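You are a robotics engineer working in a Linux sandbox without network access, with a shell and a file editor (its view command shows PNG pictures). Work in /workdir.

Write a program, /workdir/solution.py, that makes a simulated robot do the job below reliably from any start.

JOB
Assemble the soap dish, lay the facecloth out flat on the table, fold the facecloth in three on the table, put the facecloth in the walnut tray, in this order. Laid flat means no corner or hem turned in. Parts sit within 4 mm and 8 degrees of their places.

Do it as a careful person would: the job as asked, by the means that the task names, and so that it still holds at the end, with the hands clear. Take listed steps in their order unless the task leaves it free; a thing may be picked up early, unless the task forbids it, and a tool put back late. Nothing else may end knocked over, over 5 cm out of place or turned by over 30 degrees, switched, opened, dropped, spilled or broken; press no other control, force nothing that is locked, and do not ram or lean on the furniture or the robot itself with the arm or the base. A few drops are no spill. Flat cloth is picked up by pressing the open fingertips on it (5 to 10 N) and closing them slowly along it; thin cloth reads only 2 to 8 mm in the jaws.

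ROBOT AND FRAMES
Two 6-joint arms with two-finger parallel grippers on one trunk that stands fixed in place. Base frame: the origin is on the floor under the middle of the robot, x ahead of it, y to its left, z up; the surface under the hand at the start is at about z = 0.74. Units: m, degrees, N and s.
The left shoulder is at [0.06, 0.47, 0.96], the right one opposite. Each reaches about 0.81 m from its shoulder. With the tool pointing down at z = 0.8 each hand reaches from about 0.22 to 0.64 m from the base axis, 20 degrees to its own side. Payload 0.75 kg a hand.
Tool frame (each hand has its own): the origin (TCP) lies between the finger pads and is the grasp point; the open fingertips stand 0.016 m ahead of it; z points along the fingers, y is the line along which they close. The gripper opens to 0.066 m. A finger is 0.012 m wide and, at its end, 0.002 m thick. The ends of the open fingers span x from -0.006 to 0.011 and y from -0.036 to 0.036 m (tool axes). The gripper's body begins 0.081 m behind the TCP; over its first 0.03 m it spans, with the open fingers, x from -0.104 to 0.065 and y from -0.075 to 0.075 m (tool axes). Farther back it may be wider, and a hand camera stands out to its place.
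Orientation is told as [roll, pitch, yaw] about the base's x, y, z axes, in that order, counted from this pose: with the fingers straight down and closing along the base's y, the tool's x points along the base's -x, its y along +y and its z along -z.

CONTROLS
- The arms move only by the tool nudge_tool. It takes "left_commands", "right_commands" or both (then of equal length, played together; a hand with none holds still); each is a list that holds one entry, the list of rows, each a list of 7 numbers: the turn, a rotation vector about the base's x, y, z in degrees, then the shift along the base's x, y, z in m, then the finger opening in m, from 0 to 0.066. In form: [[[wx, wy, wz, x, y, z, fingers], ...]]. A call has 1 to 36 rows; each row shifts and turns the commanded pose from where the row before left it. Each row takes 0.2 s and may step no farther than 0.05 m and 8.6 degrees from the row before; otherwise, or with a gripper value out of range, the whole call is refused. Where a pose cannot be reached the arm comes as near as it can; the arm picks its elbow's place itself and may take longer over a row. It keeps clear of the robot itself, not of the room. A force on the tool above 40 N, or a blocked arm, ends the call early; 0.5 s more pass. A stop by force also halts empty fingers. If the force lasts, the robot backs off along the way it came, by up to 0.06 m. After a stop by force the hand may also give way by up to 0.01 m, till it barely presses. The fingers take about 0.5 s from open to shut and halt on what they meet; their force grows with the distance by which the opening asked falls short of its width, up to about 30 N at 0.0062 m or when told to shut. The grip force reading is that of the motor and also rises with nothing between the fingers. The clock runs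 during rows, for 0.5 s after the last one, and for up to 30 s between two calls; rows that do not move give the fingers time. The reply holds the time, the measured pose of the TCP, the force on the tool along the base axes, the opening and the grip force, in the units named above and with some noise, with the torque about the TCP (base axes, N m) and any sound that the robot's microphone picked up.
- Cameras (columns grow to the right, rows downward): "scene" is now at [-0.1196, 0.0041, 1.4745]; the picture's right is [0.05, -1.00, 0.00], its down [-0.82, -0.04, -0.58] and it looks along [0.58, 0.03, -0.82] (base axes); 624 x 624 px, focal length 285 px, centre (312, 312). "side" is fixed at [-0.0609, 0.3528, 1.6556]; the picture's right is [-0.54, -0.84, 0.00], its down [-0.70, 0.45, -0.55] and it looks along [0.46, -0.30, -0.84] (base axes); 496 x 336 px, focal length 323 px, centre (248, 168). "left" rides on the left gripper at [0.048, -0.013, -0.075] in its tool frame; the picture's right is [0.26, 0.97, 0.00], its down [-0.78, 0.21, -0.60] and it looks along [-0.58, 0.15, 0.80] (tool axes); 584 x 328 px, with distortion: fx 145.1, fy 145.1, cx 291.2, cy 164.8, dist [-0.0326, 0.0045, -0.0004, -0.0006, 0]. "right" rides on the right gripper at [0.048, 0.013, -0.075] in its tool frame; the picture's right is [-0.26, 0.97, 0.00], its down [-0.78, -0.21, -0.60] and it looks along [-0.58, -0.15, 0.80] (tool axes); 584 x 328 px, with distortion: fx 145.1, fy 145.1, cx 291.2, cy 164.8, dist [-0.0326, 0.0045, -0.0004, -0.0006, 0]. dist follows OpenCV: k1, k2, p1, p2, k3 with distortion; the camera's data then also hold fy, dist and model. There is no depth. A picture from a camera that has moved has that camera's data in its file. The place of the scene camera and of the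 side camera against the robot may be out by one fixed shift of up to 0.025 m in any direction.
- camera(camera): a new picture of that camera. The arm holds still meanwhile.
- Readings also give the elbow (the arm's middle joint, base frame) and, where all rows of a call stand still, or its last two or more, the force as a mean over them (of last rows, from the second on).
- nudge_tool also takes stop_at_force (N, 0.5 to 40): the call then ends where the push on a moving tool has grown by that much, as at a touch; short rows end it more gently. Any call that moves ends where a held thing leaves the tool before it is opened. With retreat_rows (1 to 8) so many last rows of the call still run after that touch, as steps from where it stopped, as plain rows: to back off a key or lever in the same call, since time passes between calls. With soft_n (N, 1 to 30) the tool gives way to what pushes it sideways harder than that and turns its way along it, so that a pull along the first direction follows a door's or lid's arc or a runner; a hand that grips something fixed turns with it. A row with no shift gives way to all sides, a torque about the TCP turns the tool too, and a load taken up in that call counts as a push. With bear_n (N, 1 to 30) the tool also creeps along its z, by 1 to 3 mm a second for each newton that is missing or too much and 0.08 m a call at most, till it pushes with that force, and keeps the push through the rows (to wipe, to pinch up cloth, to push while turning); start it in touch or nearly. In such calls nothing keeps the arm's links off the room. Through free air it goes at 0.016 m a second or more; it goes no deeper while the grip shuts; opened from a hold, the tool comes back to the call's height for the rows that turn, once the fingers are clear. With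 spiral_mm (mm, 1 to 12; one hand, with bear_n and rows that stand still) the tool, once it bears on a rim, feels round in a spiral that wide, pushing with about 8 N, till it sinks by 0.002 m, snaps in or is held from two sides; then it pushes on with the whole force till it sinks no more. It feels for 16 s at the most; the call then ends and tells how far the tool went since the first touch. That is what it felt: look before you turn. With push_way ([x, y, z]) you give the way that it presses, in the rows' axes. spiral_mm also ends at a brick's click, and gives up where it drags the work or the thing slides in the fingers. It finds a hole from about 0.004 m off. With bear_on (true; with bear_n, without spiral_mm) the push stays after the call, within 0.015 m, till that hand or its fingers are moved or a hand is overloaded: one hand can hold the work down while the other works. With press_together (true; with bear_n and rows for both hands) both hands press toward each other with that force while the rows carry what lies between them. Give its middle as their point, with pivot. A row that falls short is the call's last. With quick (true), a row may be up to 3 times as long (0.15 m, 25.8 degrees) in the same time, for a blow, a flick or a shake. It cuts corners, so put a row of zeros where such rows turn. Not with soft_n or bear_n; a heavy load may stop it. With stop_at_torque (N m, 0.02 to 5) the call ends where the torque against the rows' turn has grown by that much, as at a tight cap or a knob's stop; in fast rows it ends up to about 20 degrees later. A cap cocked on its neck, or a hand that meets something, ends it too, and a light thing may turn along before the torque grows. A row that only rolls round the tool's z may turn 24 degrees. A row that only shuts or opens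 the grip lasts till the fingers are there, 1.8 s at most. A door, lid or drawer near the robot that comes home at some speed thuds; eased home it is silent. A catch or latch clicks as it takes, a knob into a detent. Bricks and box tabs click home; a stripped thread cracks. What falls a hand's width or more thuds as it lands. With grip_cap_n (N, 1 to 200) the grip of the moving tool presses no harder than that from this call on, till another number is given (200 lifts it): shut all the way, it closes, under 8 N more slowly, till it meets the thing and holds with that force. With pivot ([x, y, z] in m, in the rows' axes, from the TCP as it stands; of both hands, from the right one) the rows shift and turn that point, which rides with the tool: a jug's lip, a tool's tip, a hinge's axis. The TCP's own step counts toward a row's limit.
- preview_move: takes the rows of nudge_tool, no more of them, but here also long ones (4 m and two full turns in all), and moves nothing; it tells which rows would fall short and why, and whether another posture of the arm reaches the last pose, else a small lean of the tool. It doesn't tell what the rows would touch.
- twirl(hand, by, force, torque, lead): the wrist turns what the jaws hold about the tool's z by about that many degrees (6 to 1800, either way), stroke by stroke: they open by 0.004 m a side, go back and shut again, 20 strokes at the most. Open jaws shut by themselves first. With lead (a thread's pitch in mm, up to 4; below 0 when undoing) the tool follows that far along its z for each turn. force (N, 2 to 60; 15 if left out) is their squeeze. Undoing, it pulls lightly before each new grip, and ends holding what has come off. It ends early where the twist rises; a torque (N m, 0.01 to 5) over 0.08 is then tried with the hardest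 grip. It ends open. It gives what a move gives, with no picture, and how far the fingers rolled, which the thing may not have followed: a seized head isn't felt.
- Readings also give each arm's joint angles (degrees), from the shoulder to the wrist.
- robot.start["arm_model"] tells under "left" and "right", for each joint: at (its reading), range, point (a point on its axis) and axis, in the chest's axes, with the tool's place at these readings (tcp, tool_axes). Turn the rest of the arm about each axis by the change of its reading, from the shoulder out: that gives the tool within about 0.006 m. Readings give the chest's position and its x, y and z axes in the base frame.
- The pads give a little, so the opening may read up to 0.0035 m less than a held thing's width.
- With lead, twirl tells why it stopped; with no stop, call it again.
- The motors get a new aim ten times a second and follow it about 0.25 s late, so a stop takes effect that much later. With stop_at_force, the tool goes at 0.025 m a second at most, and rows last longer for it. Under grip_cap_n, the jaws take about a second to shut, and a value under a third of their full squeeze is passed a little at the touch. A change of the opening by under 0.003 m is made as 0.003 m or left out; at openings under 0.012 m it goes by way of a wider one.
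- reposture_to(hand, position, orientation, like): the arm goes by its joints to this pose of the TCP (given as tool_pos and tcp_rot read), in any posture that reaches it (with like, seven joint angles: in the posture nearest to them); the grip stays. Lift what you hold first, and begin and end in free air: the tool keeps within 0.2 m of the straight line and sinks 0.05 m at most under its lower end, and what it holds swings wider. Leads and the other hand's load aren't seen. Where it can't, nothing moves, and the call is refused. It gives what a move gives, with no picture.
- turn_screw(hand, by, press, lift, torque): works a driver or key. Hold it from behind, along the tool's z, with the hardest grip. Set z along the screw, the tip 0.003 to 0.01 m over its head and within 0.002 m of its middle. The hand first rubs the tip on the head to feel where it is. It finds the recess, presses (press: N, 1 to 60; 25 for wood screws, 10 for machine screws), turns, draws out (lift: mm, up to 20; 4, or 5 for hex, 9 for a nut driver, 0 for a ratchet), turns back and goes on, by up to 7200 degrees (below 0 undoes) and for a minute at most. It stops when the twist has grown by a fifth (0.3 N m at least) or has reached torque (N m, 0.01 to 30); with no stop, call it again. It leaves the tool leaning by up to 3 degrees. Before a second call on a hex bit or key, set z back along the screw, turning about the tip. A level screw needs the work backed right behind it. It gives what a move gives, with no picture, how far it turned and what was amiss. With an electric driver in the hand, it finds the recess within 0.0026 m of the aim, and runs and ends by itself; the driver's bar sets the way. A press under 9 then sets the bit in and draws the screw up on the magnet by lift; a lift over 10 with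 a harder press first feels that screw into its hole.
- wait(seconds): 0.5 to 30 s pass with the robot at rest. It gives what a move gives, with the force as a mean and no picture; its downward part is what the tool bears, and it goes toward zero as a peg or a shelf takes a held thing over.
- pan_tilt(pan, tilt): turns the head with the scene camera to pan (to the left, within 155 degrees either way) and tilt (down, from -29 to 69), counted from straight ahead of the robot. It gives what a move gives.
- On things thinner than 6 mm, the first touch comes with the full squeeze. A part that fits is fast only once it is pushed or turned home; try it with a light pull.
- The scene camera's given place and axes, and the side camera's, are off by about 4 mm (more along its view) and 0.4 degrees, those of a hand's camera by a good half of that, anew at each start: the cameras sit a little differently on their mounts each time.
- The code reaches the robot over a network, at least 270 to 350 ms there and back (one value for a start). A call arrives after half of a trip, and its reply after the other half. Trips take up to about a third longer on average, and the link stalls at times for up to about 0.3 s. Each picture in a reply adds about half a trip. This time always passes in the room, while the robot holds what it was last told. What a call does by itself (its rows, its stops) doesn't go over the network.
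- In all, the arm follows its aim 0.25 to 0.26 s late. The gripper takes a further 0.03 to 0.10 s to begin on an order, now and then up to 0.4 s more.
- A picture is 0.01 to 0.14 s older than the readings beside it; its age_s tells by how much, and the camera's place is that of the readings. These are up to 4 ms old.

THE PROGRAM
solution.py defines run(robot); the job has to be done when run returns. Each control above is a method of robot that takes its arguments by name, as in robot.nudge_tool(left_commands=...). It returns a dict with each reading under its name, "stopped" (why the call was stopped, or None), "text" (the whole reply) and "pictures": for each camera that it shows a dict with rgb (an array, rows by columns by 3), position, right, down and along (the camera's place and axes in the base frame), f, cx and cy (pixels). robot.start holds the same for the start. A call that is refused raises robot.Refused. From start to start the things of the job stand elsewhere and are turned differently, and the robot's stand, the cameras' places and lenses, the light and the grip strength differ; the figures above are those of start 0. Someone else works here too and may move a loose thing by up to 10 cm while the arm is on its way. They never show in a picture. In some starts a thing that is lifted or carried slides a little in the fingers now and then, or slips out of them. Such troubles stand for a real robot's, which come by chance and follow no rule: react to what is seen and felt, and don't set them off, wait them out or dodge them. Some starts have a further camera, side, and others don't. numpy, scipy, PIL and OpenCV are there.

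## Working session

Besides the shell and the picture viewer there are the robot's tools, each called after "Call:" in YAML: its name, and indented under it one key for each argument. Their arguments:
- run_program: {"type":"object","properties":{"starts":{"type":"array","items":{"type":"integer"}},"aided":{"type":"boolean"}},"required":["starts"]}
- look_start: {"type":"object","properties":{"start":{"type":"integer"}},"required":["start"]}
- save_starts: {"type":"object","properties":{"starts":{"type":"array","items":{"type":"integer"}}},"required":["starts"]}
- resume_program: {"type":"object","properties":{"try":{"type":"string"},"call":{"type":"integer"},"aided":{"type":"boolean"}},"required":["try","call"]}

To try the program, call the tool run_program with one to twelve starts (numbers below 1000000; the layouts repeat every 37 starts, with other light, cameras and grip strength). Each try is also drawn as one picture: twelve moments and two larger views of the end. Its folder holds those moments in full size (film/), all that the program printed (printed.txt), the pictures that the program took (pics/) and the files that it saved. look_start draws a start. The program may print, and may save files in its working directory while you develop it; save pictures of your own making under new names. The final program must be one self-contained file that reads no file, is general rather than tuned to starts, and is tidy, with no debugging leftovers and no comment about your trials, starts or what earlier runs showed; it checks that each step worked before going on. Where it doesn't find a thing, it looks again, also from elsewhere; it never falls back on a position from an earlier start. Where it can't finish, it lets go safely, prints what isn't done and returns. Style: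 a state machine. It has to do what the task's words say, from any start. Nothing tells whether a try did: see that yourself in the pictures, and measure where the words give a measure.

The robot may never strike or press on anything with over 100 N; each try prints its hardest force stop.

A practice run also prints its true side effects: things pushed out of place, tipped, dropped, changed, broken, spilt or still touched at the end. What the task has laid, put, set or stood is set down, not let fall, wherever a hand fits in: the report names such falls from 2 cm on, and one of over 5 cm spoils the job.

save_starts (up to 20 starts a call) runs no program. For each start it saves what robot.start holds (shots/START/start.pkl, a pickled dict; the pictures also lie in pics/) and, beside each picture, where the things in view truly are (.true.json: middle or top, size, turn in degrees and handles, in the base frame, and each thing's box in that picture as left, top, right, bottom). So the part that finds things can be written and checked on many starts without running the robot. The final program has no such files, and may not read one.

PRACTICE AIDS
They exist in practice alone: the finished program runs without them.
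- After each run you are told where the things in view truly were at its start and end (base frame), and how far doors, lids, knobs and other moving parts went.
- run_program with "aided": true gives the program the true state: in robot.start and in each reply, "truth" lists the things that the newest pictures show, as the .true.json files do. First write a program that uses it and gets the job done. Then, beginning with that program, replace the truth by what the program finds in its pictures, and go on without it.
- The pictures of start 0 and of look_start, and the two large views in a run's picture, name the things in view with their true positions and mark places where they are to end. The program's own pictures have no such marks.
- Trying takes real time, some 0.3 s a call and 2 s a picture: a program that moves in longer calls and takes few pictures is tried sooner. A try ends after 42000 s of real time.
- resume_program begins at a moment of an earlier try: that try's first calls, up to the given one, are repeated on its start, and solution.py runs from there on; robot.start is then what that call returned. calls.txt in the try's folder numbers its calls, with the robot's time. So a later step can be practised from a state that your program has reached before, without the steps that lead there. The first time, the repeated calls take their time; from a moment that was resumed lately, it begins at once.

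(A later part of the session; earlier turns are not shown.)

Call:
run_program:
  starts: [624,625,626,627,628,629,630,631,632,633,634,635]

```text
start 624: the program ran to its end; ended at 363 s after 160 calls; force stops 0; side effects: none; picture: runs/075_start624/film.png
truly, at the start (base frame, m): china soap dish middle [0.316, 0.147, 0.755], turned 1.0 degrees; bamboo soap rack middle [0.315, 0.247, 0.756], turned 1.0 degrees; pink rose soap middle [0.323, 0.337, 0.758], turned 174.0 degrees; facecloth middle [0.54, 0.291, 0.758], its own corners [[0.658, 0.28, 0.753], [0.55, 0.336, 0.743], [0.551, 0.376, 0.758], [0.487, 0.166, 0.743]], 34% lying open; table top [0.588, -0.178, 0.74], turned 90.0 degrees; walnut tray top [0.422, -0.423, 0.746], turned 100.0 degrees; grey soap tray middle [0.315, 0.235, 0.746], turned -89.0 degrees
truly, at the end (base frame, m): china soap dish middle [0.316, 0.146, 0.755], turned 1.0 degrees; bamboo soap rack middle [0.316, 0.145, 0.762], turned 1.0 degrees; pink rose soap middle [0.316, 0.146, 0.785], turned -179.0 degrees; facecloth middle [0.415, -0.419, 0.755], its own corners [[0.559, -0.435, 0.769], [0.29, -0.493, 0.77], [0.269, -0.409, 0.759], [0.537, -0.348, 0.76]], 35% lying open; table top [0.588, -0.178, 0.74], turned 90.0 degrees; walnut tray top [0.422, -0.423, 0.746], turned 100.0 degrees; walnut tray middle [0.422, -0.423, 0.753], turned -80.0 degrees
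The job is done.

start 625: the program ran to its end; ended at 388 s after 160 calls; force stops 0; side effects: none; picture: runs/075_start625/film.png
truly, at the start (base frame, m): china soap dish middle [0.301, 0.122, 0.755], turned -3.0 degrees; bamboo soap rack middle [0.306, 0.222, 0.756], turned -3.0 degrees; pink rose soap middle [0.311, 0.31, 0.758], turned -3.0 degrees; facecloth middle [0.575, 0.23, 0.757], its own corners [[0.686, 0.205, 0.743], [0.592, 0.275, 0.743], [0.529, 0.365, 0.761], [0.475, 0.108, 0.744]], 40% lying open; table top [0.588, -0.229, 0.74], turned 90.0 degrees; walnut tray top [0.387, -0.428, 0.746], turned 88.0 degrees; grey soap tray middle [0.306, 0.21, 0.746], turned -93.0 degrees; walnut tray middle [0.387, -0.428, 0.753], turned -92.0 degrees
truly, at the end (base frame, m): china soap dish middle [0.301, 0.12, 0.755], turned -3.0 degrees; bamboo soap rack middle [0.301, 0.12, 0.762], turned -3.0 degrees; pink rose soap middle [0.301, 0.12, 0.785], turned -3.0 degrees; facecloth middle [0.385, -0.412, 0.755], its own corners [[0.514, -0.483, 0.772], [0.245, -0.457, 0.759], [0.245, -0.363, 0.76], [0.518, -0.388, 0.766]], 35% lying open; table top [0.588, -0.229, 0.74], turned 90.0 degrees; walnut tray top [0.387, -0.428, 0.746], turned 88.0 degrees; walnut tray middle [0.387, -0.428, 0.753], turned -92.0 degrees
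The job is done.

start 626: the program ran to its end; ended at 343 s after 150 calls; force stops 0; side effects: none; picture: runs/075_start626/film.png
truly, at the start (base frame, m): china soap dish middle [0.279, 0.247, 0.755], turned -5.0 degrees; bamboo soap rack middle [0.289, 0.346, 0.756], turned -5.0 degrees; pink rose soap middle [0.265, 0.428, 0.758], turned 177.0 degrees; facecloth middle [0.567, 0.328, 0.757], its own corners [[0.676, 0.285, 0.743], [0.581, 0.365, 0.742], [0.598, 0.399, 0.76], [0.506, 0.217, 0.743]], 35% lying open; table top [0.588, -0.128, 0.74], turned 90.0 degrees; walnut tray top [0.394, -0.366, 0.746], turned 99.0 degrees; grey soap tray middle [0.288, 0.335, 0.746], turned -95.0 degrees; walnut tray middle [0.394, -0.366, 0.753], turned -81.0 degrees
truly, at the end (base frame, m): china soap dish middle [0.279, 0.244, 0.755], turned -5.0 degrees; bamboo soap rack middle [0.279, 0.244, 0.762], turned -5.0 degrees; pink rose soap middle [0.279, 0.244, 0.785], turned 175.0 degrees; facecloth middle [0.405, -0.373, 0.755], its own corners [[0.521, -0.294, 0.755], [0.258, -0.374, 0.754], [0.287, -0.458, 0.773], [0.549, -0.375, 0.767]], 35% lying open; table top [0.588, -0.128, 0.74], turned 90.0 degrees; walnut tray top [0.394, -0.366, 0.746], turned 99.0 degrees
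The job is done.

start 627: the program ran to its end; ended at 354 s after 149 calls; force stops 0; side effects: none; picture: runs/075_start627/film.png
truly, at the start (base frame, m): china soap dish middle [0.289, 0.205, 0.755], turned -2.0 degrees; bamboo soap rack middle [0.3, 0.311, 0.756], turned 7.0 degrees; pink rose soap middle [0.306, 0.4, 0.758], turned -8.0 degrees; facecloth middle [0.505, 0.297, 0.758], its own corners [[0.616, 0.278, 0.744], [0.516, 0.345, 0.743], [0.511, 0.346, 0.759], [0.409, 0.171, 0.743]], 35% lying open; table top [0.588, -0.129, 0.74], turned 90.0 degrees; walnut tray top [0.415, -0.338, 0.746], turned 83.0 degrees; grey soap tray middle [0.293, 0.293, 0.746], turned -92.0 degrees; walnut tray middle [0.415, -0.338, 0.753], turned -97.0 degrees
truly, at the end (base frame, m): china soap dish middle [0.289, 0.202, 0.755], turned -2.0 degrees; bamboo soap rack middle [0.29, 0.203, 0.762], turned -2.0 degrees; pink rose soap middle [0.289, 0.202, 0.785], turned -2.0 degrees; facecloth middle [0.411, -0.325, 0.757], its own corners [[0.53, -0.405, 0.758], [0.263, -0.354, 0.766], [0.278, -0.269, 0.768], [0.547, -0.321, 0.771]], 34% lying open; table top [0.588, -0.129, 0.74], turned 90.0 degrees; walnut tray top [0.415, -0.338, 0.746], turned 83.0 degrees
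The job is done.

start 628: the program ran to its end; ended at 386 s after 160 calls; force stops 0; side effects: none; picture: runs/075_start628/film.png
truly, at the start (base frame, m): china soap dish middle [0.316, 0.133, 0.755], turned 2.0 degrees; bamboo soap rack middle [0.312, 0.233, 0.756], turned 2.0 degrees; pink rose soap middle [0.329, 0.307, 0.758], turned 173.0 degrees; facecloth middle [0.533, 0.188, 0.757], its own corners [[0.643, 0.182, 0.763], [0.55, 0.234, 0.743], [0.548, 0.276, 0.758], [0.451, 0.066, 0.743]], 35% lying open; table top [0.588, -0.229, 0.74], turned 90.0 degrees; walnut tray top [0.399, -0.416, 0.746], turned 99.0 degrees; grey soap tray middle [0.313, 0.221, 0.746], turned -88.0 degrees; walnut tray middle [0.399, -0.416, 0.753], turned -81.0 degrees
truly, at the end (base frame, m): china soap dish middle [0.316, 0.13, 0.755], turned 2.0 degrees; bamboo soap rack middle [0.316, 0.129, 0.762], turned 2.0 degrees; pink rose soap middle [0.316, 0.129, 0.785], turned -179.0 degrees; facecloth middle [0.394, -0.422, 0.755], its own corners [[0.534, -0.436, 0.767], [0.265, -0.473, 0.78], [0.252, -0.414, 0.758], [0.517, -0.349, 0.754]], 36% lying open; table top [0.588, -0.229, 0.74], turned 90.0 degrees; walnut tray top [0.399, -0.416, 0.746], turned 99.0 degrees; walnut tray middle [0.399, -0.416, 0.753], turned -81.0 degrees
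The job is done.

start 629: the program ran to its end; ended at 385 s after 173 calls; force stops 0; side effects: none; picture: runs/075_start629/film.png
truly, at the start (base frame, m): china soap dish middle [0.283, 0.198, 0.755], turned -1.0 degrees; bamboo soap rack middle [0.284, 0.298, 0.756], turned -1.0 degrees; pink rose soap middle [0.285, 0.386, 0.758], turned -1.0 degrees; facecloth middle [0.536, 0.316, 0.757], its own corners [[0.64, 0.279, 0.753], [0.553, 0.354, 0.742], [0.555, 0.388, 0.756], [0.485, 0.198, 0.743]], 35% lying open; table top [0.588, -0.128, 0.74], turned 90.0 degrees; walnut tray top [0.416, -0.32, 0.746], turned 74.0 degrees; grey soap tray middle [0.284, 0.286, 0.746], turned -91.0 degrees; walnut tray middle [0.416, -0.32, 0.753], turned -106.0 degrees
truly, at the end (base frame, m): china soap dish middle [0.283, 0.196, 0.755], turned -1.0 degrees; bamboo soap rack middle [0.283, 0.195, 0.762], turned -1.0 degrees; pink rose soap middle [0.282, 0.194, 0.785], turned -1.0 degrees; facecloth middle [0.42, -0.318, 0.756], its own corners [[0.563, -0.315, 0.756], [0.299, -0.24, 0.758], [0.273, -0.33, 0.766], [0.535, -0.405, 0.773]], 35% lying open; table top [0.588, -0.128, 0.74], turned 90.0 degrees; walnut tray top [0.416, -0.32, 0.746], turned 74.0 degrees
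The job is done.

start 630: the program ran to its end; ended at 391 s after 160 calls; force stops 0; side effects: none; picture: runs/075_start630/film.png
truly, at the start (base frame, m): china soap dish middle [0.271, 0.165, 0.755], turned 0.0 degrees; bamboo soap rack middle [0.271, 0.265, 0.756], turned 0.0 degrees; pink rose soap middle [0.27, 0.353, 0.758], turned 0.0 degrees; facecloth middle [0.524, 0.217, 0.757], its own corners [[0.64, 0.216, 0.746], [0.528, 0.265, 0.743], [0.527, 0.277, 0.759], [0.442, 0.08, 0.743]], 35% lying open; table top [0.588, -0.178, 0.74], turned 90.0 degrees; walnut tray top [0.386, -0.408, 0.746], turned 92.0 degrees; grey soap tray middle [0.271, 0.253, 0.746], turned -90.0 degrees; walnut tray middle [0.386, -0.408, 0.753], turned -88.0 degrees
truly, at the end (base frame, m): china soap dish middle [0.271, 0.162, 0.755], turned 0.0 degrees; bamboo soap rack middle [0.271, 0.162, 0.762], turned 1.0 degrees; pink rose soap middle [0.27, 0.161, 0.785], turned 1.0 degrees; facecloth middle [0.38, -0.399, 0.757], its own corners [[0.512, -0.457, 0.752], [0.24, -0.451, 0.77], [0.237, -0.368, 0.759], [0.512, -0.367, 0.772]], 35% lying open; table top [0.588, -0.178, 0.74], turned 90.0 degrees; walnut tray top [0.386, -0.408, 0.746], turned 92.0 degrees; walnut tray middle [0.386, -0.408, 0.753], turned -88.0 degrees
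The job is done.

start 631: the program ran to its end; ended at 346 s after 149 calls; force stops 0; side effects: none; picture: runs/075_start631/film.png
truly, at the start (base frame, m): china soap dish middle [0.286, 0.238, 0.755], turned 2.0 degrees; bamboo soap rack middle [0.3, 0.353, 0.756], turned -173.0 degrees; pink rose soap middle [0.28, 0.426, 0.758], turned 2.0 degrees; facecloth middle [0.541, 0.34, 0.758], its own corners [[0.65, 0.362, 0.763], [0.539, 0.389, 0.743], [0.528, 0.413, 0.768], [0.479, 0.19, 0.743]], 36% lying open; table top [0.588, -0.129, 0.74], turned 90.0 degrees; walnut tray top [0.387, -0.327, 0.746], turned 83.0 degrees; grey soap tray middle [0.283, 0.326, 0.746], turned -88.0 degrees; walnut tray middle [0.387, -0.327, 0.753], turned -97.0 degrees
truly, at the end (base frame, m): china soap dish middle [0.286, 0.236, 0.755], turned 2.0 degrees; bamboo soap rack middle [0.285, 0.236, 0.762], turned -178.0 degrees; pink rose soap middle [0.285, 0.236, 0.785], turned 2.0 degrees; facecloth middle [0.385, -0.325, 0.757], its own corners [[0.52, -0.294, 0.766], [0.247, -0.273, 0.759], [0.24, -0.364, 0.764], [0.511, -0.394, 0.766]], 35% lying open; table top [0.588, -0.129, 0.74], turned 90.0 degrees; walnut tray top [0.387, -0.327, 0.746], turned 83.0 degrees
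The job is done.

start 632: the program ran to its end; ended at 391 s after 162 calls; force stops 0; side effects: none; picture: runs/075_start632/film.png
truly, at the start (base frame, m): china soap dish middle [0.289, 0.099, 0.755], turned 3.0 degrees; bamboo soap rack middle [0.283, 0.199, 0.756], turned 3.0 degrees; pink rose soap middle [0.278, 0.287, 0.758], turned 3.0 degrees; facecloth middle [0.533, 0.24, 0.757], its own corners [[0.652, 0.216, 0.747], [0.547, 0.289, 0.743], [0.497, 0.371, 0.764], [0.451, 0.122, 0.743]], 38% lying open; table top [0.588, -0.228, 0.74], turned 90.0 degrees; walnut tray top [0.397, -0.441, 0.746], turned 69.0 degrees; grey soap tray middle [0.284, 0.187, 0.746], turned -87.0 degrees; walnut tray middle [0.397, -0.441, 0.753], turned -111.0 degrees
truly, at the end (base frame, m): china soap dish middle [0.289, 0.095, 0.755], turned 3.0 degrees; bamboo soap rack middle [0.288, 0.095, 0.762], turned 3.0 degrees; pink rose soap middle [0.287, 0.095, 0.785], turned 4.0 degrees; facecloth middle [0.399, -0.445, 0.755], its own corners [[0.543, -0.445, 0.755], [0.277, -0.364, 0.758], [0.253, -0.447, 0.768], [0.516, -0.531, 0.767]], 35% lying open; table top [0.588, -0.228, 0.74], turned 90.0 degrees; walnut tray top [0.397, -0.441, 0.746], turned 69.0 degrees; walnut tray middle [0.397, -0.441, 0.753], turned -111.0 degrees
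The job is done.

start 633: the program ran to its end; ended at 393 s after 165 calls; force stops 0; side effects: none; picture: runs/075_start633/film.png
truly, at the start (base frame, m): china soap dish middle [0.298, 0.232, 0.755], turned -4.0 degrees; bamboo soap rack middle [0.305, 0.331, 0.756], turned -4.0 degrees; pink rose soap middle [0.311, 0.419, 0.758], turned -4.0 degrees; facecloth middle [0.539, 0.309, 0.757], its own corners [[0.655, 0.307, 0.746], [0.544, 0.357, 0.743], [0.537, 0.38, 0.762], [0.458, 0.172, 0.744]], 36% lying open; table top [0.588, -0.129, 0.74], turned 90.0 degrees; walnut tray top [0.412, -0.357, 0.746], turned 89.0 degrees; grey soap tray middle [0.304, 0.319, 0.746], turned -94.0 degrees; walnut tray middle [0.412, -0.357, 0.753], turned -91.0 degrees
truly, at the end (base frame, m): china soap dish middle [0.298, 0.228, 0.755], turned -4.0 degrees; bamboo soap rack middle [0.298, 0.229, 0.762], turned -4.0 degrees; pink rose soap middle [0.298, 0.228, 0.785], turned -4.0 degrees; facecloth middle [0.413, -0.343, 0.758], its own corners [[0.544, -0.41, 0.759], [0.274, -0.391, 0.772], [0.271, -0.299, 0.762], [0.547, -0.323, 0.773]], 35% lying open; table top [0.588, -0.129, 0.74], turned 90.0 degrees; walnut tray top [0.412, -0.357, 0.746], turned 89.0 degrees
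The job is done.

start 634: the program ran to its end; ended at 391 s after 162 calls; force stops 0; side effects: none; picture: runs/075_start634/film.png
truly, at the start (base frame, m): china soap dish middle [0.304, 0.111, 0.755], turned 2.0 degrees; bamboo soap rack middle [0.3, 0.211, 0.756], turned 2.0 degrees; pink rose soap middle [0.297, 0.299, 0.758], turned 2.0 degrees; facecloth middle [0.521, 0.145, 0.757], its own corners [[0.62, 0.116, 0.771], [0.537, 0.179, 0.742], [0.547, 0.207, 0.762], [0.458, 0.026, 0.743]], 34% lying open; table top [0.588, -0.229, 0.74], turned 90.0 degrees; walnut tray top [0.384, -0.415, 0.746], turned 85.0 degrees; grey soap tray middle [0.3, 0.199, 0.746], turned -88.0 degrees
truly, at the end (base frame, m): china soap dish middle [0.304, 0.109, 0.755], turned 2.0 degrees; bamboo soap rack middle [0.303, 0.108, 0.762], turned 3.0 degrees; pink rose soap middle [0.304, 0.108, 0.785], turned 2.0 degrees; facecloth middle [0.385, -0.41, 0.758], its own corners [[0.518, -0.392, 0.774], [0.242, -0.368, 0.759], [0.24, -0.458, 0.761], [0.511, -0.478, 0.749]], 34% lying open; table top [0.588, -0.229, 0.74], turned 90.0 degrees; walnut tray top [0.384, -0.415, 0.746], turned 85.0 degrees; walnut tray middle [0.384, -0.415, 0.753], turned -95.0 degrees
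The job is done.

start 635: the program ran to its end; ended at 372 s after 152 calls; force stops 0; side effects: none; picture: runs/075_start635/film.png
truly, at the start (base frame, m): china soap dish middle [0.294, 0.104, 0.755], turned -7.0 degrees; bamboo soap rack middle [0.307, 0.203, 0.756], turned -7.0 degrees; pink rose soap middle [0.296, 0.291, 0.758], turned 129.0 degrees; facecloth middle [0.548, 0.168, 0.758], its own corners [[0.664, 0.18, 0.746], [0.544, 0.222, 0.743], [0.546, 0.239, 0.763], [0.504, 0.015, 0.743]], 34% lying open; table top [0.588, -0.228, 0.74], turned 90.0 degrees; walnut tray top [0.411, -0.438, 0.746], turned 76.0 degrees; grey soap tray middle [0.305, 0.192, 0.746], turned -97.0 degrees
truly, at the end (base frame, m): china soap dish middle [0.294, 0.102, 0.755], turned -7.0 degrees; bamboo soap rack middle [0.294, 0.101, 0.762], turned -7.0 degrees; pink rose soap middle [0.294, 0.101, 0.785], turned 173.0 degrees; facecloth middle [0.41, -0.441, 0.755], its own corners [[0.552, -0.426, 0.755], [0.281, -0.372, 0.76], [0.264, -0.469, 0.77], [0.532, -0.523, 0.765]], 36% lying open; table top [0.588, -0.228, 0.74], turned 90.0 degrees; walnut tray top [0.411, -0.438, 0.746], turned 76.0 degrees; walnut tray middle [0.411, -0.438, 0.753], turned -104.0 degrees
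The job is done.
```

```bash
cd /workdir/dev && python3 t_final.py 075 0 6 && cp ../view/s.png ../view/t.png && python3 t_final.py 075 6 12
```

```text
(no output)
```

View /workdir/view/t.png

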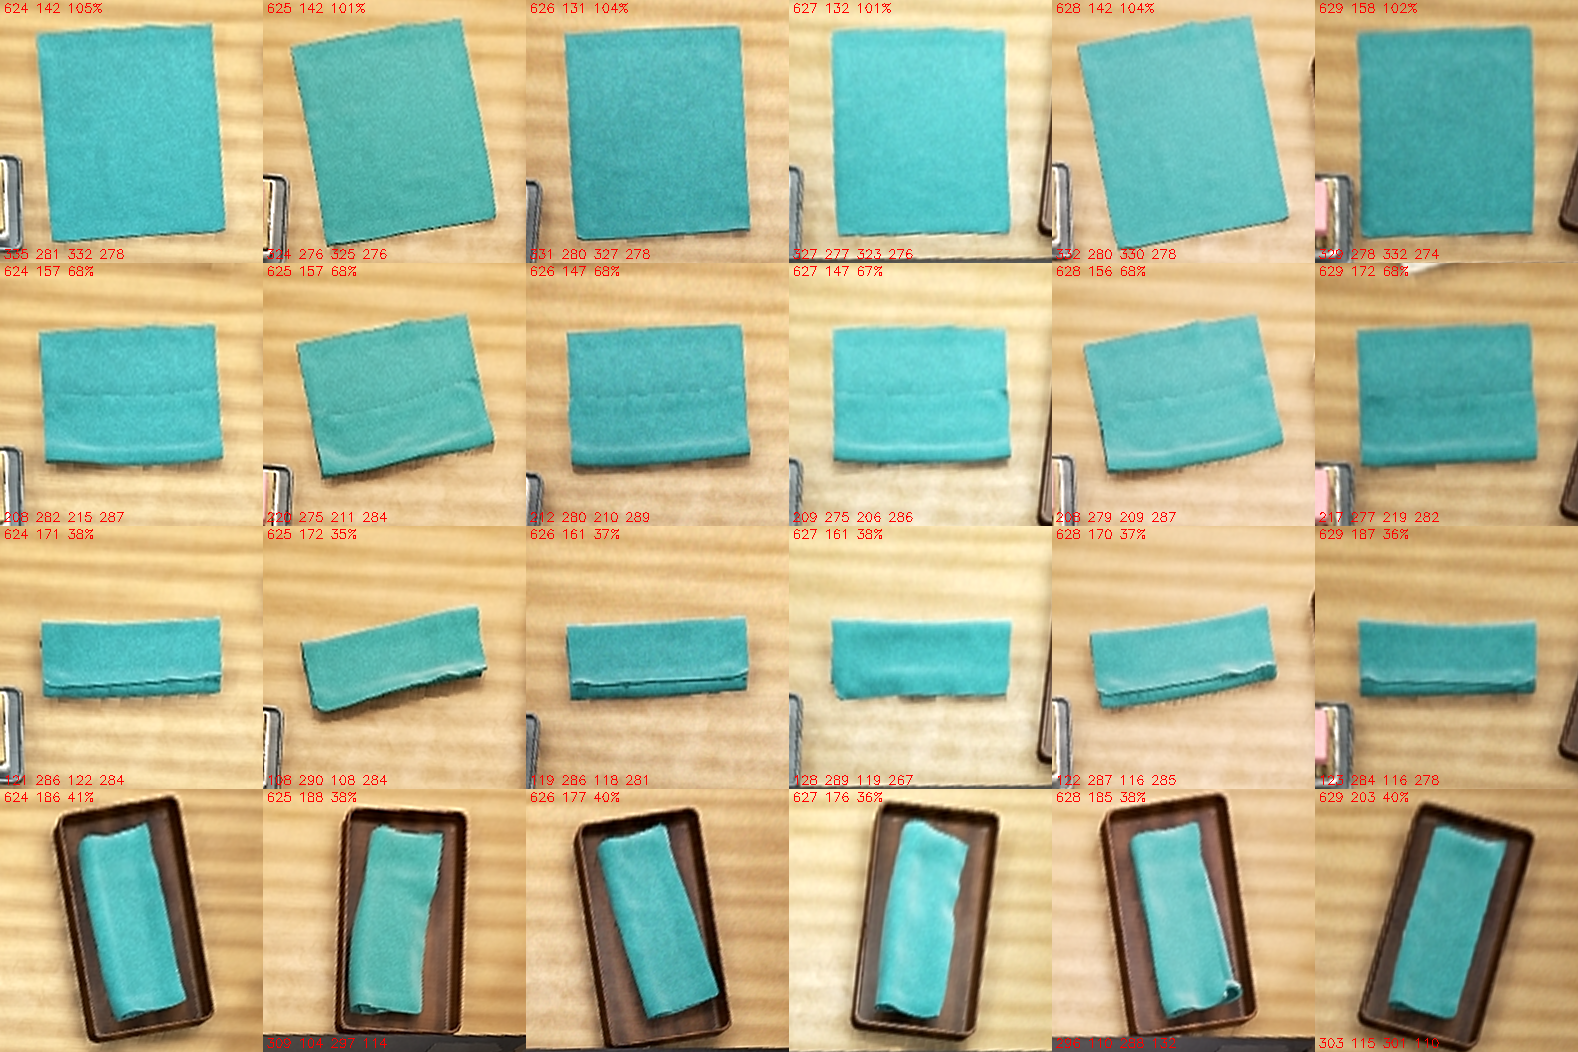

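View /workdir/view/s.png

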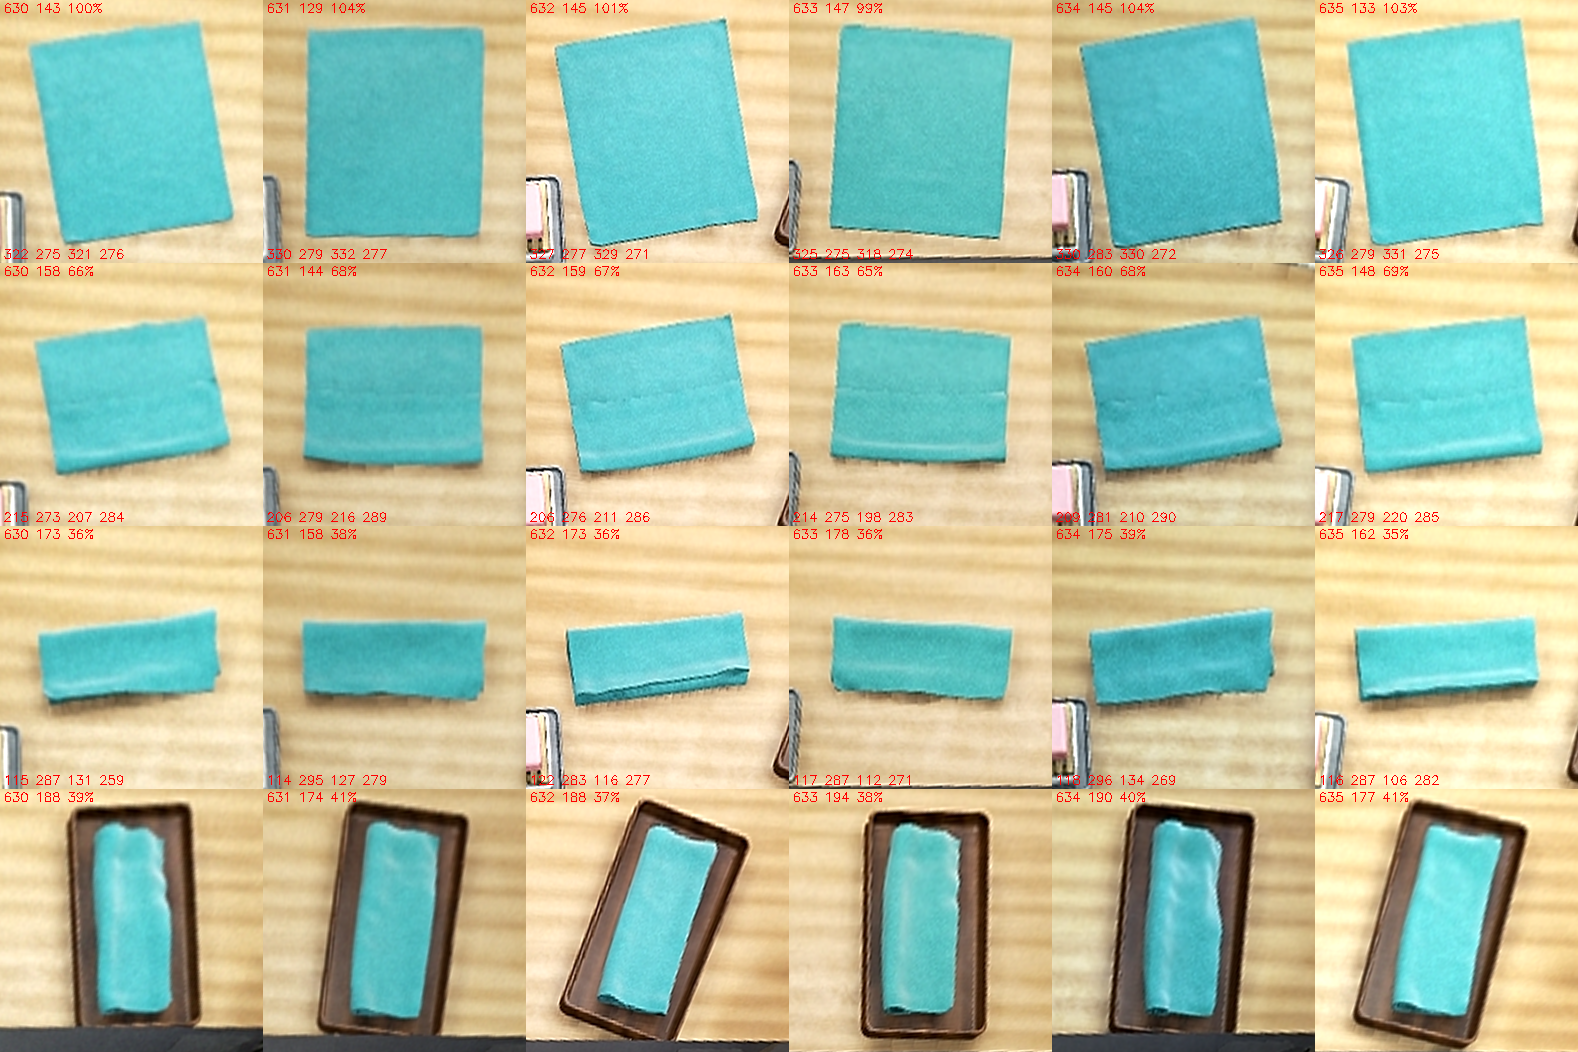

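```bash
cd /workdir && md5sum solution.py /tmp/s.py && wc -l solution.py && python3 -m py_compile solution.py && grep -nE "open\(|pickle|np\.load|imread|imwrite|truth|DEV" solution.py | head; ls | head -50
```

```text
c9077f8a84e53720e391e6f0a8857338  solution.py
c9077f8a84e53720e391e6f0a8857338  /tmp/s.py
1819 solution.py
__pycache__
cal
dev
pics
runs
shots
solution.py
start0
view
```

Call:
run_program:
  starts: [636,637,638,639,640,641,642,643,644,645,646,647]

```text
start 636: the program ran to its end; ended at 373 s after 176 calls; force stops 0; side effects: none; picture: runs/076_start636/film.png
truly, at the start (base frame, m): china soap dish middle [0.324, 0.19, 0.755], turned 0.0 degrees; bamboo soap rack middle [0.324, 0.29, 0.756], turned 0.0 degrees; pink rose soap middle [0.328, 0.388, 0.758], turned 10.0 degrees; facecloth middle [0.581, 0.228, 0.757], its own corners [[0.691, 0.201, 0.745], [0.6, 0.271, 0.743], [0.564, 0.357, 0.776], [0.473, 0.111, 0.743]], 37% lying open; table top [0.588, -0.178, 0.74], turned 90.0 degrees; walnut tray top [0.409, -0.364, 0.746], turned 92.0 degrees; grey soap tray middle [0.324, 0.278, 0.746], turned -90.0 degrees
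truly, at the end (base frame, m): china soap dish middle [0.325, 0.186, 0.755], turned 1.0 degrees; bamboo soap rack middle [0.325, 0.186, 0.762], turned 1.0 degrees; pink rose soap middle [0.324, 0.185, 0.785], turned 0.0 degrees; facecloth middle [0.425, -0.362, 0.755], its own corners [[0.56, -0.398, 0.767], [0.288, -0.407, 0.771], [0.282, -0.334, 0.753], [0.554, -0.312, 0.762]], 35% lying open; table top [0.588, -0.178, 0.74], turned 90.0 degrees; walnut tray top [0.409, -0.364, 0.746], turned 92.0 degrees
The job is done.

start 637: the program ran to its end; ended at 400 s after 165 calls; force stops 0; side effects: none; picture: runs/076_start637/film.png
truly, at the start (base frame, m): china soap dish middle [0.255, 0.154, 0.755], turned -5.0 degrees; bamboo soap rack middle [0.263, 0.254, 0.756], turned -5.0 degrees; pink rose soap middle [0.27, 0.342, 0.758], turned -5.0 degrees; facecloth middle [0.506, 0.289, 0.757], its own corners [[0.621, 0.295, 0.744], [0.508, 0.332, 0.743], [0.512, 0.355, 0.762], [0.431, 0.147, 0.743]], 35% lying open; table top [0.538, -0.178, 0.74], turned 90.0 degrees; walnut tray top [0.395, -0.378, 0.746], turned 88.0 degrees; grey soap tray middle [0.262, 0.242, 0.746], turned -95.0 degrees
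truly, at the end (base frame, m): china soap dish middle [0.255, 0.152, 0.755], turned -4.0 degrees; bamboo soap rack middle [0.255, 0.151, 0.762], turned -5.0 degrees; pink rose soap middle [0.254, 0.151, 0.785], turned -5.0 degrees; facecloth middle [0.404, -0.365, 0.757], its own corners [[0.53, -0.441, 0.752], [0.26, -0.413, 0.755], [0.264, -0.335, 0.773], [0.537, -0.362, 0.763]], 35% lying open; table top [0.538, -0.178, 0.74], turned 90.0 degrees; walnut tray top [0.395, -0.378, 0.746], turned 88.0 degrees; walnut tray middle [0.395, -0.378, 0.753], turned -92.0 degrees
The job is done.

start 638: the program ran to its end; ended at 469 s after 235 calls; force stops 0; side effects: none; picture: runs/076_start638/film.png
truly, at the start (base frame, m): china soap dish middle [0.308, 0.199, 0.755], turned 5.0 degrees; bamboo soap rack middle [0.299, 0.299, 0.756], turned 5.0 degrees; pink rose soap middle [0.292, 0.387, 0.758], turned 5.0 degrees; facecloth middle [0.532, 0.285, 0.758], its own corners [[0.642, 0.263, 0.743], [0.541, 0.331, 0.743], [0.549, 0.347, 0.762], [0.437, 0.159, 0.744]], 35% lying open; table top [0.588, -0.129, 0.74], turned 90.0 degrees; walnut tray top [0.382, -0.323, 0.746], turned 95.0 degrees; grey soap tray middle [0.3, 0.287, 0.746], turned -85.0 degrees; walnut tray middle [0.382, -0.323, 0.753], turned -85.0 degrees
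truly, at the end (base frame, m): china soap dish middle [0.311, 0.19, 0.755], turned 6.0 degrees; bamboo soap rack middle [0.31, 0.19, 0.762], turned 6.0 degrees; pink rose soap middle [0.31, 0.188, 0.785], turned 6.0 degrees; facecloth middle [0.381, -0.32, 0.755], its own corners [[0.52, -0.36, 0.768], [0.246, -0.388, 0.757], [0.237, -0.291, 0.757], [0.506, -0.271, 0.764]], 35% lying open; table top [0.588, -0.129, 0.74], turned 90.0 degrees; walnut tray top [0.382, -0.323, 0.746], turned 95.0 degrees
The job is done.

start 639: the program ran to its end; ended at 379 s after 162 calls; force stops 0; side effects: none; picture: runs/076_start639/film.png
truly, at the start (base frame, m): china soap dish middle [0.311, 0.252, 0.755], turned -3.0 degrees; bamboo soap rack middle [0.315, 0.352, 0.756], turned -3.0 degrees; pink rose soap middle [0.319, 0.44, 0.758], turned -3.0 degrees; facecloth middle [0.543, 0.315, 0.757], its own corners [[0.633, 0.241, 0.743], [0.566, 0.35, 0.743], [0.601, 0.373, 0.763], [0.461, 0.221, 0.743]], 34% lying open; table top [0.588, -0.129, 0.74], turned 90.0 degrees; walnut tray top [0.439, -0.351, 0.746], turned 80.0 degrees; grey soap tray middle [0.315, 0.34, 0.746], turned -93.0 degrees
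truly, at the end (base frame, m): china soap dish middle [0.311, 0.251, 0.755], turned -2.0 degrees; bamboo soap rack middle [0.311, 0.25, 0.762], turned -2.0 degrees; pink rose soap middle [0.311, 0.25, 0.785], turned -2.0 degrees; facecloth middle [0.435, -0.362, 0.756], its own corners [[0.578, -0.337, 0.757], [0.303, -0.302, 0.763], [0.29, -0.397, 0.764], [0.561, -0.434, 0.772]], 35% lying open; table top [0.588, -0.129, 0.74], turned 90.0 degrees; walnut tray top [0.439, -0.351, 0.746], turned 80.0 degrees
The job is done.

start 640: the program ran to its end; ended at 371 s after 163 calls; force stops 0; side effects: none; picture: runs/076_start640/film.png
truly, at the start (base frame, m): china soap dish middle [0.293, 0.243, 0.755], turned 2.0 degrees; bamboo soap rack middle [0.334, 0.325, 0.754], turned -2.0 degrees; pink rose soap middle [0.285, 0.431, 0.758], turned 2.0 degrees; facecloth middle [0.588, 0.295, 0.757], its own corners [[0.707, 0.278, 0.743], [0.597, 0.34, 0.743], [0.595, 0.371, 0.762], [0.503, 0.162, 0.743]], 36% lying open; table top [0.588, -0.129, 0.74], turned 90.0 degrees; walnut tray top [0.435, -0.374, 0.746], turned 83.0 degrees; grey soap tray middle [0.289, 0.331, 0.746], turned -88.0 degrees; walnut tray middle [0.435, -0.374, 0.753], turned -97.0 degrees
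truly, at the end (base frame, m): china soap dish middle [0.293, 0.241, 0.755], turned 3.0 degrees; bamboo soap rack middle [0.294, 0.24, 0.762], turned 3.0 degrees; pink rose soap middle [0.295, 0.24, 0.785], turned 3.0 degrees; facecloth middle [0.443, -0.377, 0.755], its own corners [[0.575, -0.43, 0.767], [0.3, -0.408, 0.77], [0.303, -0.326, 0.758], [0.578, -0.346, 0.763]], 35% lying open; table top [0.588, -0.129, 0.74], turned 90.0 degrees; walnut tray top [0.435, -0.374, 0.746], turned 83.0 degrees
The job is done.

start 641: the program ran to its end; ended at 394 s after 165 calls; force stops 0; side effects: none; picture: runs/076_start641/film.png
truly, at the start (base frame, m): china soap dish middle [0.285, 0.244, 0.755], turned -5.0 degrees; bamboo soap rack middle [0.294, 0.344, 0.756], turned -5.0 degrees; pink rose soap middle [0.301, 0.432, 0.758], turned -5.0 degrees; facecloth middle [0.553, 0.287, 0.757], its own corners [[0.647, 0.232, 0.746], [0.579, 0.329, 0.743], [0.599, 0.366, 0.759], [0.474, 0.187, 0.743]], 36% lying open; table top [0.588, -0.129, 0.74], turned 90.0 degrees; walnut tray top [0.427, -0.375, 0.746], turned 99.0 degrees; grey soap tray middle [0.293, 0.332, 0.746], turned -95.0 degrees; walnut tray middle [0.427, -0.375, 0.753], turned -81.0 degrees
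truly, at the end (base frame, m): china soap dish middle [0.285, 0.24, 0.755], turned -4.0 degrees; bamboo soap rack middle [0.285, 0.24, 0.762], turned -4.0 degrees; pink rose soap middle [0.286, 0.24, 0.785], turned -4.0 degrees; facecloth middle [0.433, -0.383, 0.755], its own corners [[0.558, -0.314, 0.755], [0.289, -0.372, 0.756], [0.305, -0.467, 0.756], [0.571, -0.417, 0.765]], 37% lying open; table top [0.588, -0.129, 0.74], turned 90.0 degrees; walnut tray top [0.427, -0.375, 0.746], turned 99.0 degrees
The job is done.

start 642: the program ran to its end; ended at 416 s after 175 calls; force stops 0; side effects: none; picture: runs/076_start642/film.png
truly, at the start (base frame, m): china soap dish middle [0.295, 0.114, 0.755], turned 5.0 degrees; bamboo soap rack middle [0.287, 0.214, 0.756], turned 5.0 degrees; pink rose soap middle [0.279, 0.302, 0.758], turned 5.0 degrees; facecloth middle [0.582, 0.212, 0.757], its own corners [[0.692, 0.181, 0.747], [0.6, 0.258, 0.743], [0.561, 0.345, 0.768], [0.486, 0.093, 0.744]], 36% lying open; table top [0.588, -0.229, 0.74], turned 90.0 degrees; walnut tray top [0.424, -0.421, 0.746], turned 89.0 degrees; grey soap tray middle [0.287, 0.202, 0.746], turned -85.0 degrees
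truly, at the end (base frame, m): china soap dish middle [0.295, 0.112, 0.755], turned 5.0 degrees; bamboo soap rack middle [0.295, 0.112, 0.762], turned 5.0 degrees; pink rose soap middle [0.296, 0.112, 0.785], turned 5.0 degrees; facecloth middle [0.431, -0.416, 0.755], its own corners [[0.563, -0.46, 0.767], [0.288, -0.45, 0.768], [0.289, -0.38, 0.756], [0.565, -0.372, 0.759]], 36% lying open; table top [0.588, -0.229, 0.74], turned 90.0 degrees; walnut tray top [0.424, -0.421, 0.746], turned 89.0 degrees; walnut tray middle [0.424, -0.421, 0.753], turned -91.0 degrees
The job is done.

start 643: the program ran to its end; ended at 373 s after 160 calls; force stops 0; side effects: none; picture: runs/076_start643/film.png
truly, at the start (base frame, m): china soap dish middle [0.291, 0.114, 0.755], turned -5.0 degrees; bamboo soap rack middle [0.3, 0.214, 0.756], turned -5.0 degrees; pink rose soap middle [0.326, 0.307, 0.758], turned 7.0 degrees; facecloth middle [0.533, 0.204, 0.757], its own corners [[0.655, 0.192, 0.743], [0.536, 0.243, 0.743], [0.547, 0.284, 0.759], [0.506, 0.071, 0.743]], 34% lying open; table top [0.588, -0.229, 0.74], turned 90.0 degrees; walnut tray top [0.42, -0.433, 0.746], turned 96.0 degrees; grey soap tray middle [0.299, 0.202, 0.746], turned -95.0 degrees
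truly, at the end (base frame, m): china soap dish middle [0.291, 0.112, 0.755], turned -5.0 degrees; bamboo soap rack middle [0.291, 0.113, 0.762], turned -5.0 degrees; pink rose soap middle [0.292, 0.111, 0.785], turned -5.0 degrees; facecloth middle [0.428, -0.448, 0.757], its own corners [[0.55, -0.376, 0.756], [0.294, -0.438, 0.756], [0.285, -0.46, 0.776], [0.55, -0.396, 0.778]], 34% lying open; table top [0.588, -0.229, 0.74], turned 90.0 degrees; walnut tray top [0.42, -0.433, 0.746], turned 96.0 degrees; walnut tray middle [0.42, -0.433, 0.753], turned -84.0 degrees
The job is done.

start 644: the program ran to its end; ended at 439 s after 188 calls; force stops 0; side effects: none; picture: runs/076_start644/film.png
truly, at the start (base frame, m): china soap dish middle [0.313, 0.167, 0.755], turned -3.0 degrees; bamboo soap rack middle [0.318, 0.267, 0.756], turned -3.0 degrees; pink rose soap middle [0.292, 0.364, 0.758], turned -3.0 degrees; facecloth middle [0.504, 0.31, 0.758], its own corners [[0.614, 0.284, 0.746], [0.521, 0.359, 0.743], [0.519, 0.373, 0.759], [0.408, 0.185, 0.744]], 35% lying open; table top [0.588, -0.178, 0.74], turned 90.0 degrees; walnut tray top [0.407, -0.371, 0.746], turned 75.0 degrees; grey soap tray middle [0.318, 0.255, 0.746], turned -93.0 degrees; walnut tray middle [0.407, -0.371, 0.753], turned -105.0 degrees
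truly, at the end (base frame, m): china soap dish middle [0.314, 0.166, 0.755], turned -2.0 degrees; bamboo soap rack middle [0.312, 0.165, 0.762], turned -2.0 degrees; pink rose soap middle [0.313, 0.164, 0.785], turned -2.0 degrees; facecloth middle [0.41, -0.366, 0.755], its own corners [[0.291, -0.288, 0.757], [0.554, -0.363, 0.758], [0.525, -0.451, 0.767], [0.264, -0.364, 0.772]], 34% lying open; table top [0.588, -0.178, 0.74], turned 90.0 degrees; walnut tray top [0.407, -0.371, 0.746], turned 75.0 degrees
The job is done.

start 645: the program ran to its end; ended at 846 s after 360 calls; force stops 2, the hardest at 52 N; side effects: soap dish is still touched; picture: runs/076_start645/film.png
truly, at the start (base frame, m): china soap dish middle [0.303, 0.21, 0.755], turned -2.0 degrees; bamboo soap rack middle [0.305, 0.31, 0.756], turned -2.0 degrees; pink rose soap middle [0.308, 0.398, 0.758], turned -2.0 degrees; facecloth middle [0.531, 0.329, 0.757], its own corners [[0.639, 0.297, 0.743], [0.552, 0.369, 0.743], [0.558, 0.416, 0.757], [0.437, 0.221, 0.743]], 34% lying open; table top [0.588, -0.129, 0.74], turned 90.0 degrees; walnut tray top [0.415, -0.364, 0.746], turned 97.0 degrees; grey soap tray middle [0.305, 0.298, 0.746], turned -92.0 degrees
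truly, at the end (base frame, m): china soap dish middle [0.251, 0.686, 1.033], turned 21.0 degrees; bamboo soap rack middle [0.252, 0.686, 1.04], turned 21.0 degrees; pink rose soap middle [0.309, 0.386, 0.758], turned -1.0 degrees; facecloth middle [0.53, 0.33, 0.757], its own corners [[0.639, 0.297, 0.743], [0.552, 0.369, 0.743], [0.553, 0.425, 0.759], [0.436, 0.222, 0.743]], 35% lying open; table top [0.588, -0.129, 0.74], turned 90.0 degrees; walnut tray top [0.415, -0.364, 0.746], turned 97.0 degrees
Stopped: too many attempts to explore. Not done: assemble the soap dish; lay the facecloth flat; fold it in three; put it in the walnut tray; see that the soap dish is still assembled.

start 646: the program ran to its end; ended at 380 s after 160 calls; force stops 0; side effects: none; picture: runs/076_start646/film.png
truly, at the start (base frame, m): china soap dish middle [0.283, 0.174, 0.755], turned -7.0 degrees; bamboo soap rack middle [0.295, 0.274, 0.756], turned -7.0 degrees; pink rose soap middle [0.306, 0.361, 0.758], turned -7.0 degrees; facecloth middle [0.503, 0.297, 0.757], its own corners [[0.624, 0.28, 0.745], [0.519, 0.34, 0.743], [0.443, 0.433, 0.76], [0.407, 0.173, 0.744]], 40% lying open; table top [0.588, -0.178, 0.74], turned 90.0 degrees; walnut tray top [0.409, -0.395, 0.746], turned 69.0 degrees; grey soap tray middle [0.293, 0.262, 0.746], turned -97.0 degrees; walnut tray middle [0.409, -0.395, 0.753], turned -111.0 degrees
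truly, at the end (base frame, m): china soap dish middle [0.283, 0.173, 0.755], turned -7.0 degrees; bamboo soap rack middle [0.283, 0.172, 0.762], turned -7.0 degrees; pink rose soap middle [0.283, 0.17, 0.785], turned -7.0 degrees; facecloth middle [0.423, -0.394, 0.755], its own corners [[0.522, -0.496, 0.768], [0.276, -0.373, 0.771], [0.314, -0.299, 0.756], [0.568, -0.41, 0.757]], 35% lying open; table top [0.588, -0.178, 0.74], turned 90.0 degrees; walnut tray top [0.409, -0.395, 0.746], turned 69.0 degrees
The job is done.

start 647: the program ran to its end; ended at 360 s after 165 calls; force stops 0; side effects: none; picture: runs/076_start647/film.png
truly, at the start (base frame, m): china soap dish middle [0.264, 0.059, 0.755], turned 7.0 degrees; bamboo soap rack middle [0.252, 0.158, 0.756], turned 7.0 degrees; pink rose soap middle [0.241, 0.246, 0.758], turned 7.0 degrees; facecloth middle [0.494, 0.168, 0.757], its own corners [[0.607, 0.157, 0.744], [0.498, 0.213, 0.743], [0.438, 0.293, 0.772], [0.414, 0.03, 0.743]], 38% lying open; table top [0.538, -0.279, 0.74], turned 90.0 degrees; walnut tray top [0.396, -0.516, 0.746], turned 92.0 degrees; grey soap tray middle [0.253, 0.147, 0.746], turned -83.0 degrees
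truly, at the end (base frame, m): china soap dish middle [0.265, 0.056, 0.755], turned 7.0 degrees; bamboo soap rack middle [0.265, 0.056, 0.762], turned 7.0 degrees; pink rose soap middle [0.265, 0.055, 0.785], turned 7.0 degrees; facecloth middle [0.402, -0.513, 0.756], its own corners [[0.537, -0.555, 0.768], [0.261, -0.565, 0.769], [0.261, -0.48, 0.756], [0.534, -0.465, 0.762]], 35% lying open; table top [0.538, -0.279, 0.74], turned 90.0 degrees; walnut tray top [0.396, -0.516, 0.746], turned 92.0 degrees; walnut tray middle [0.396, -0.516, 0.753], turned -88.0 degrees
The job is done.
```

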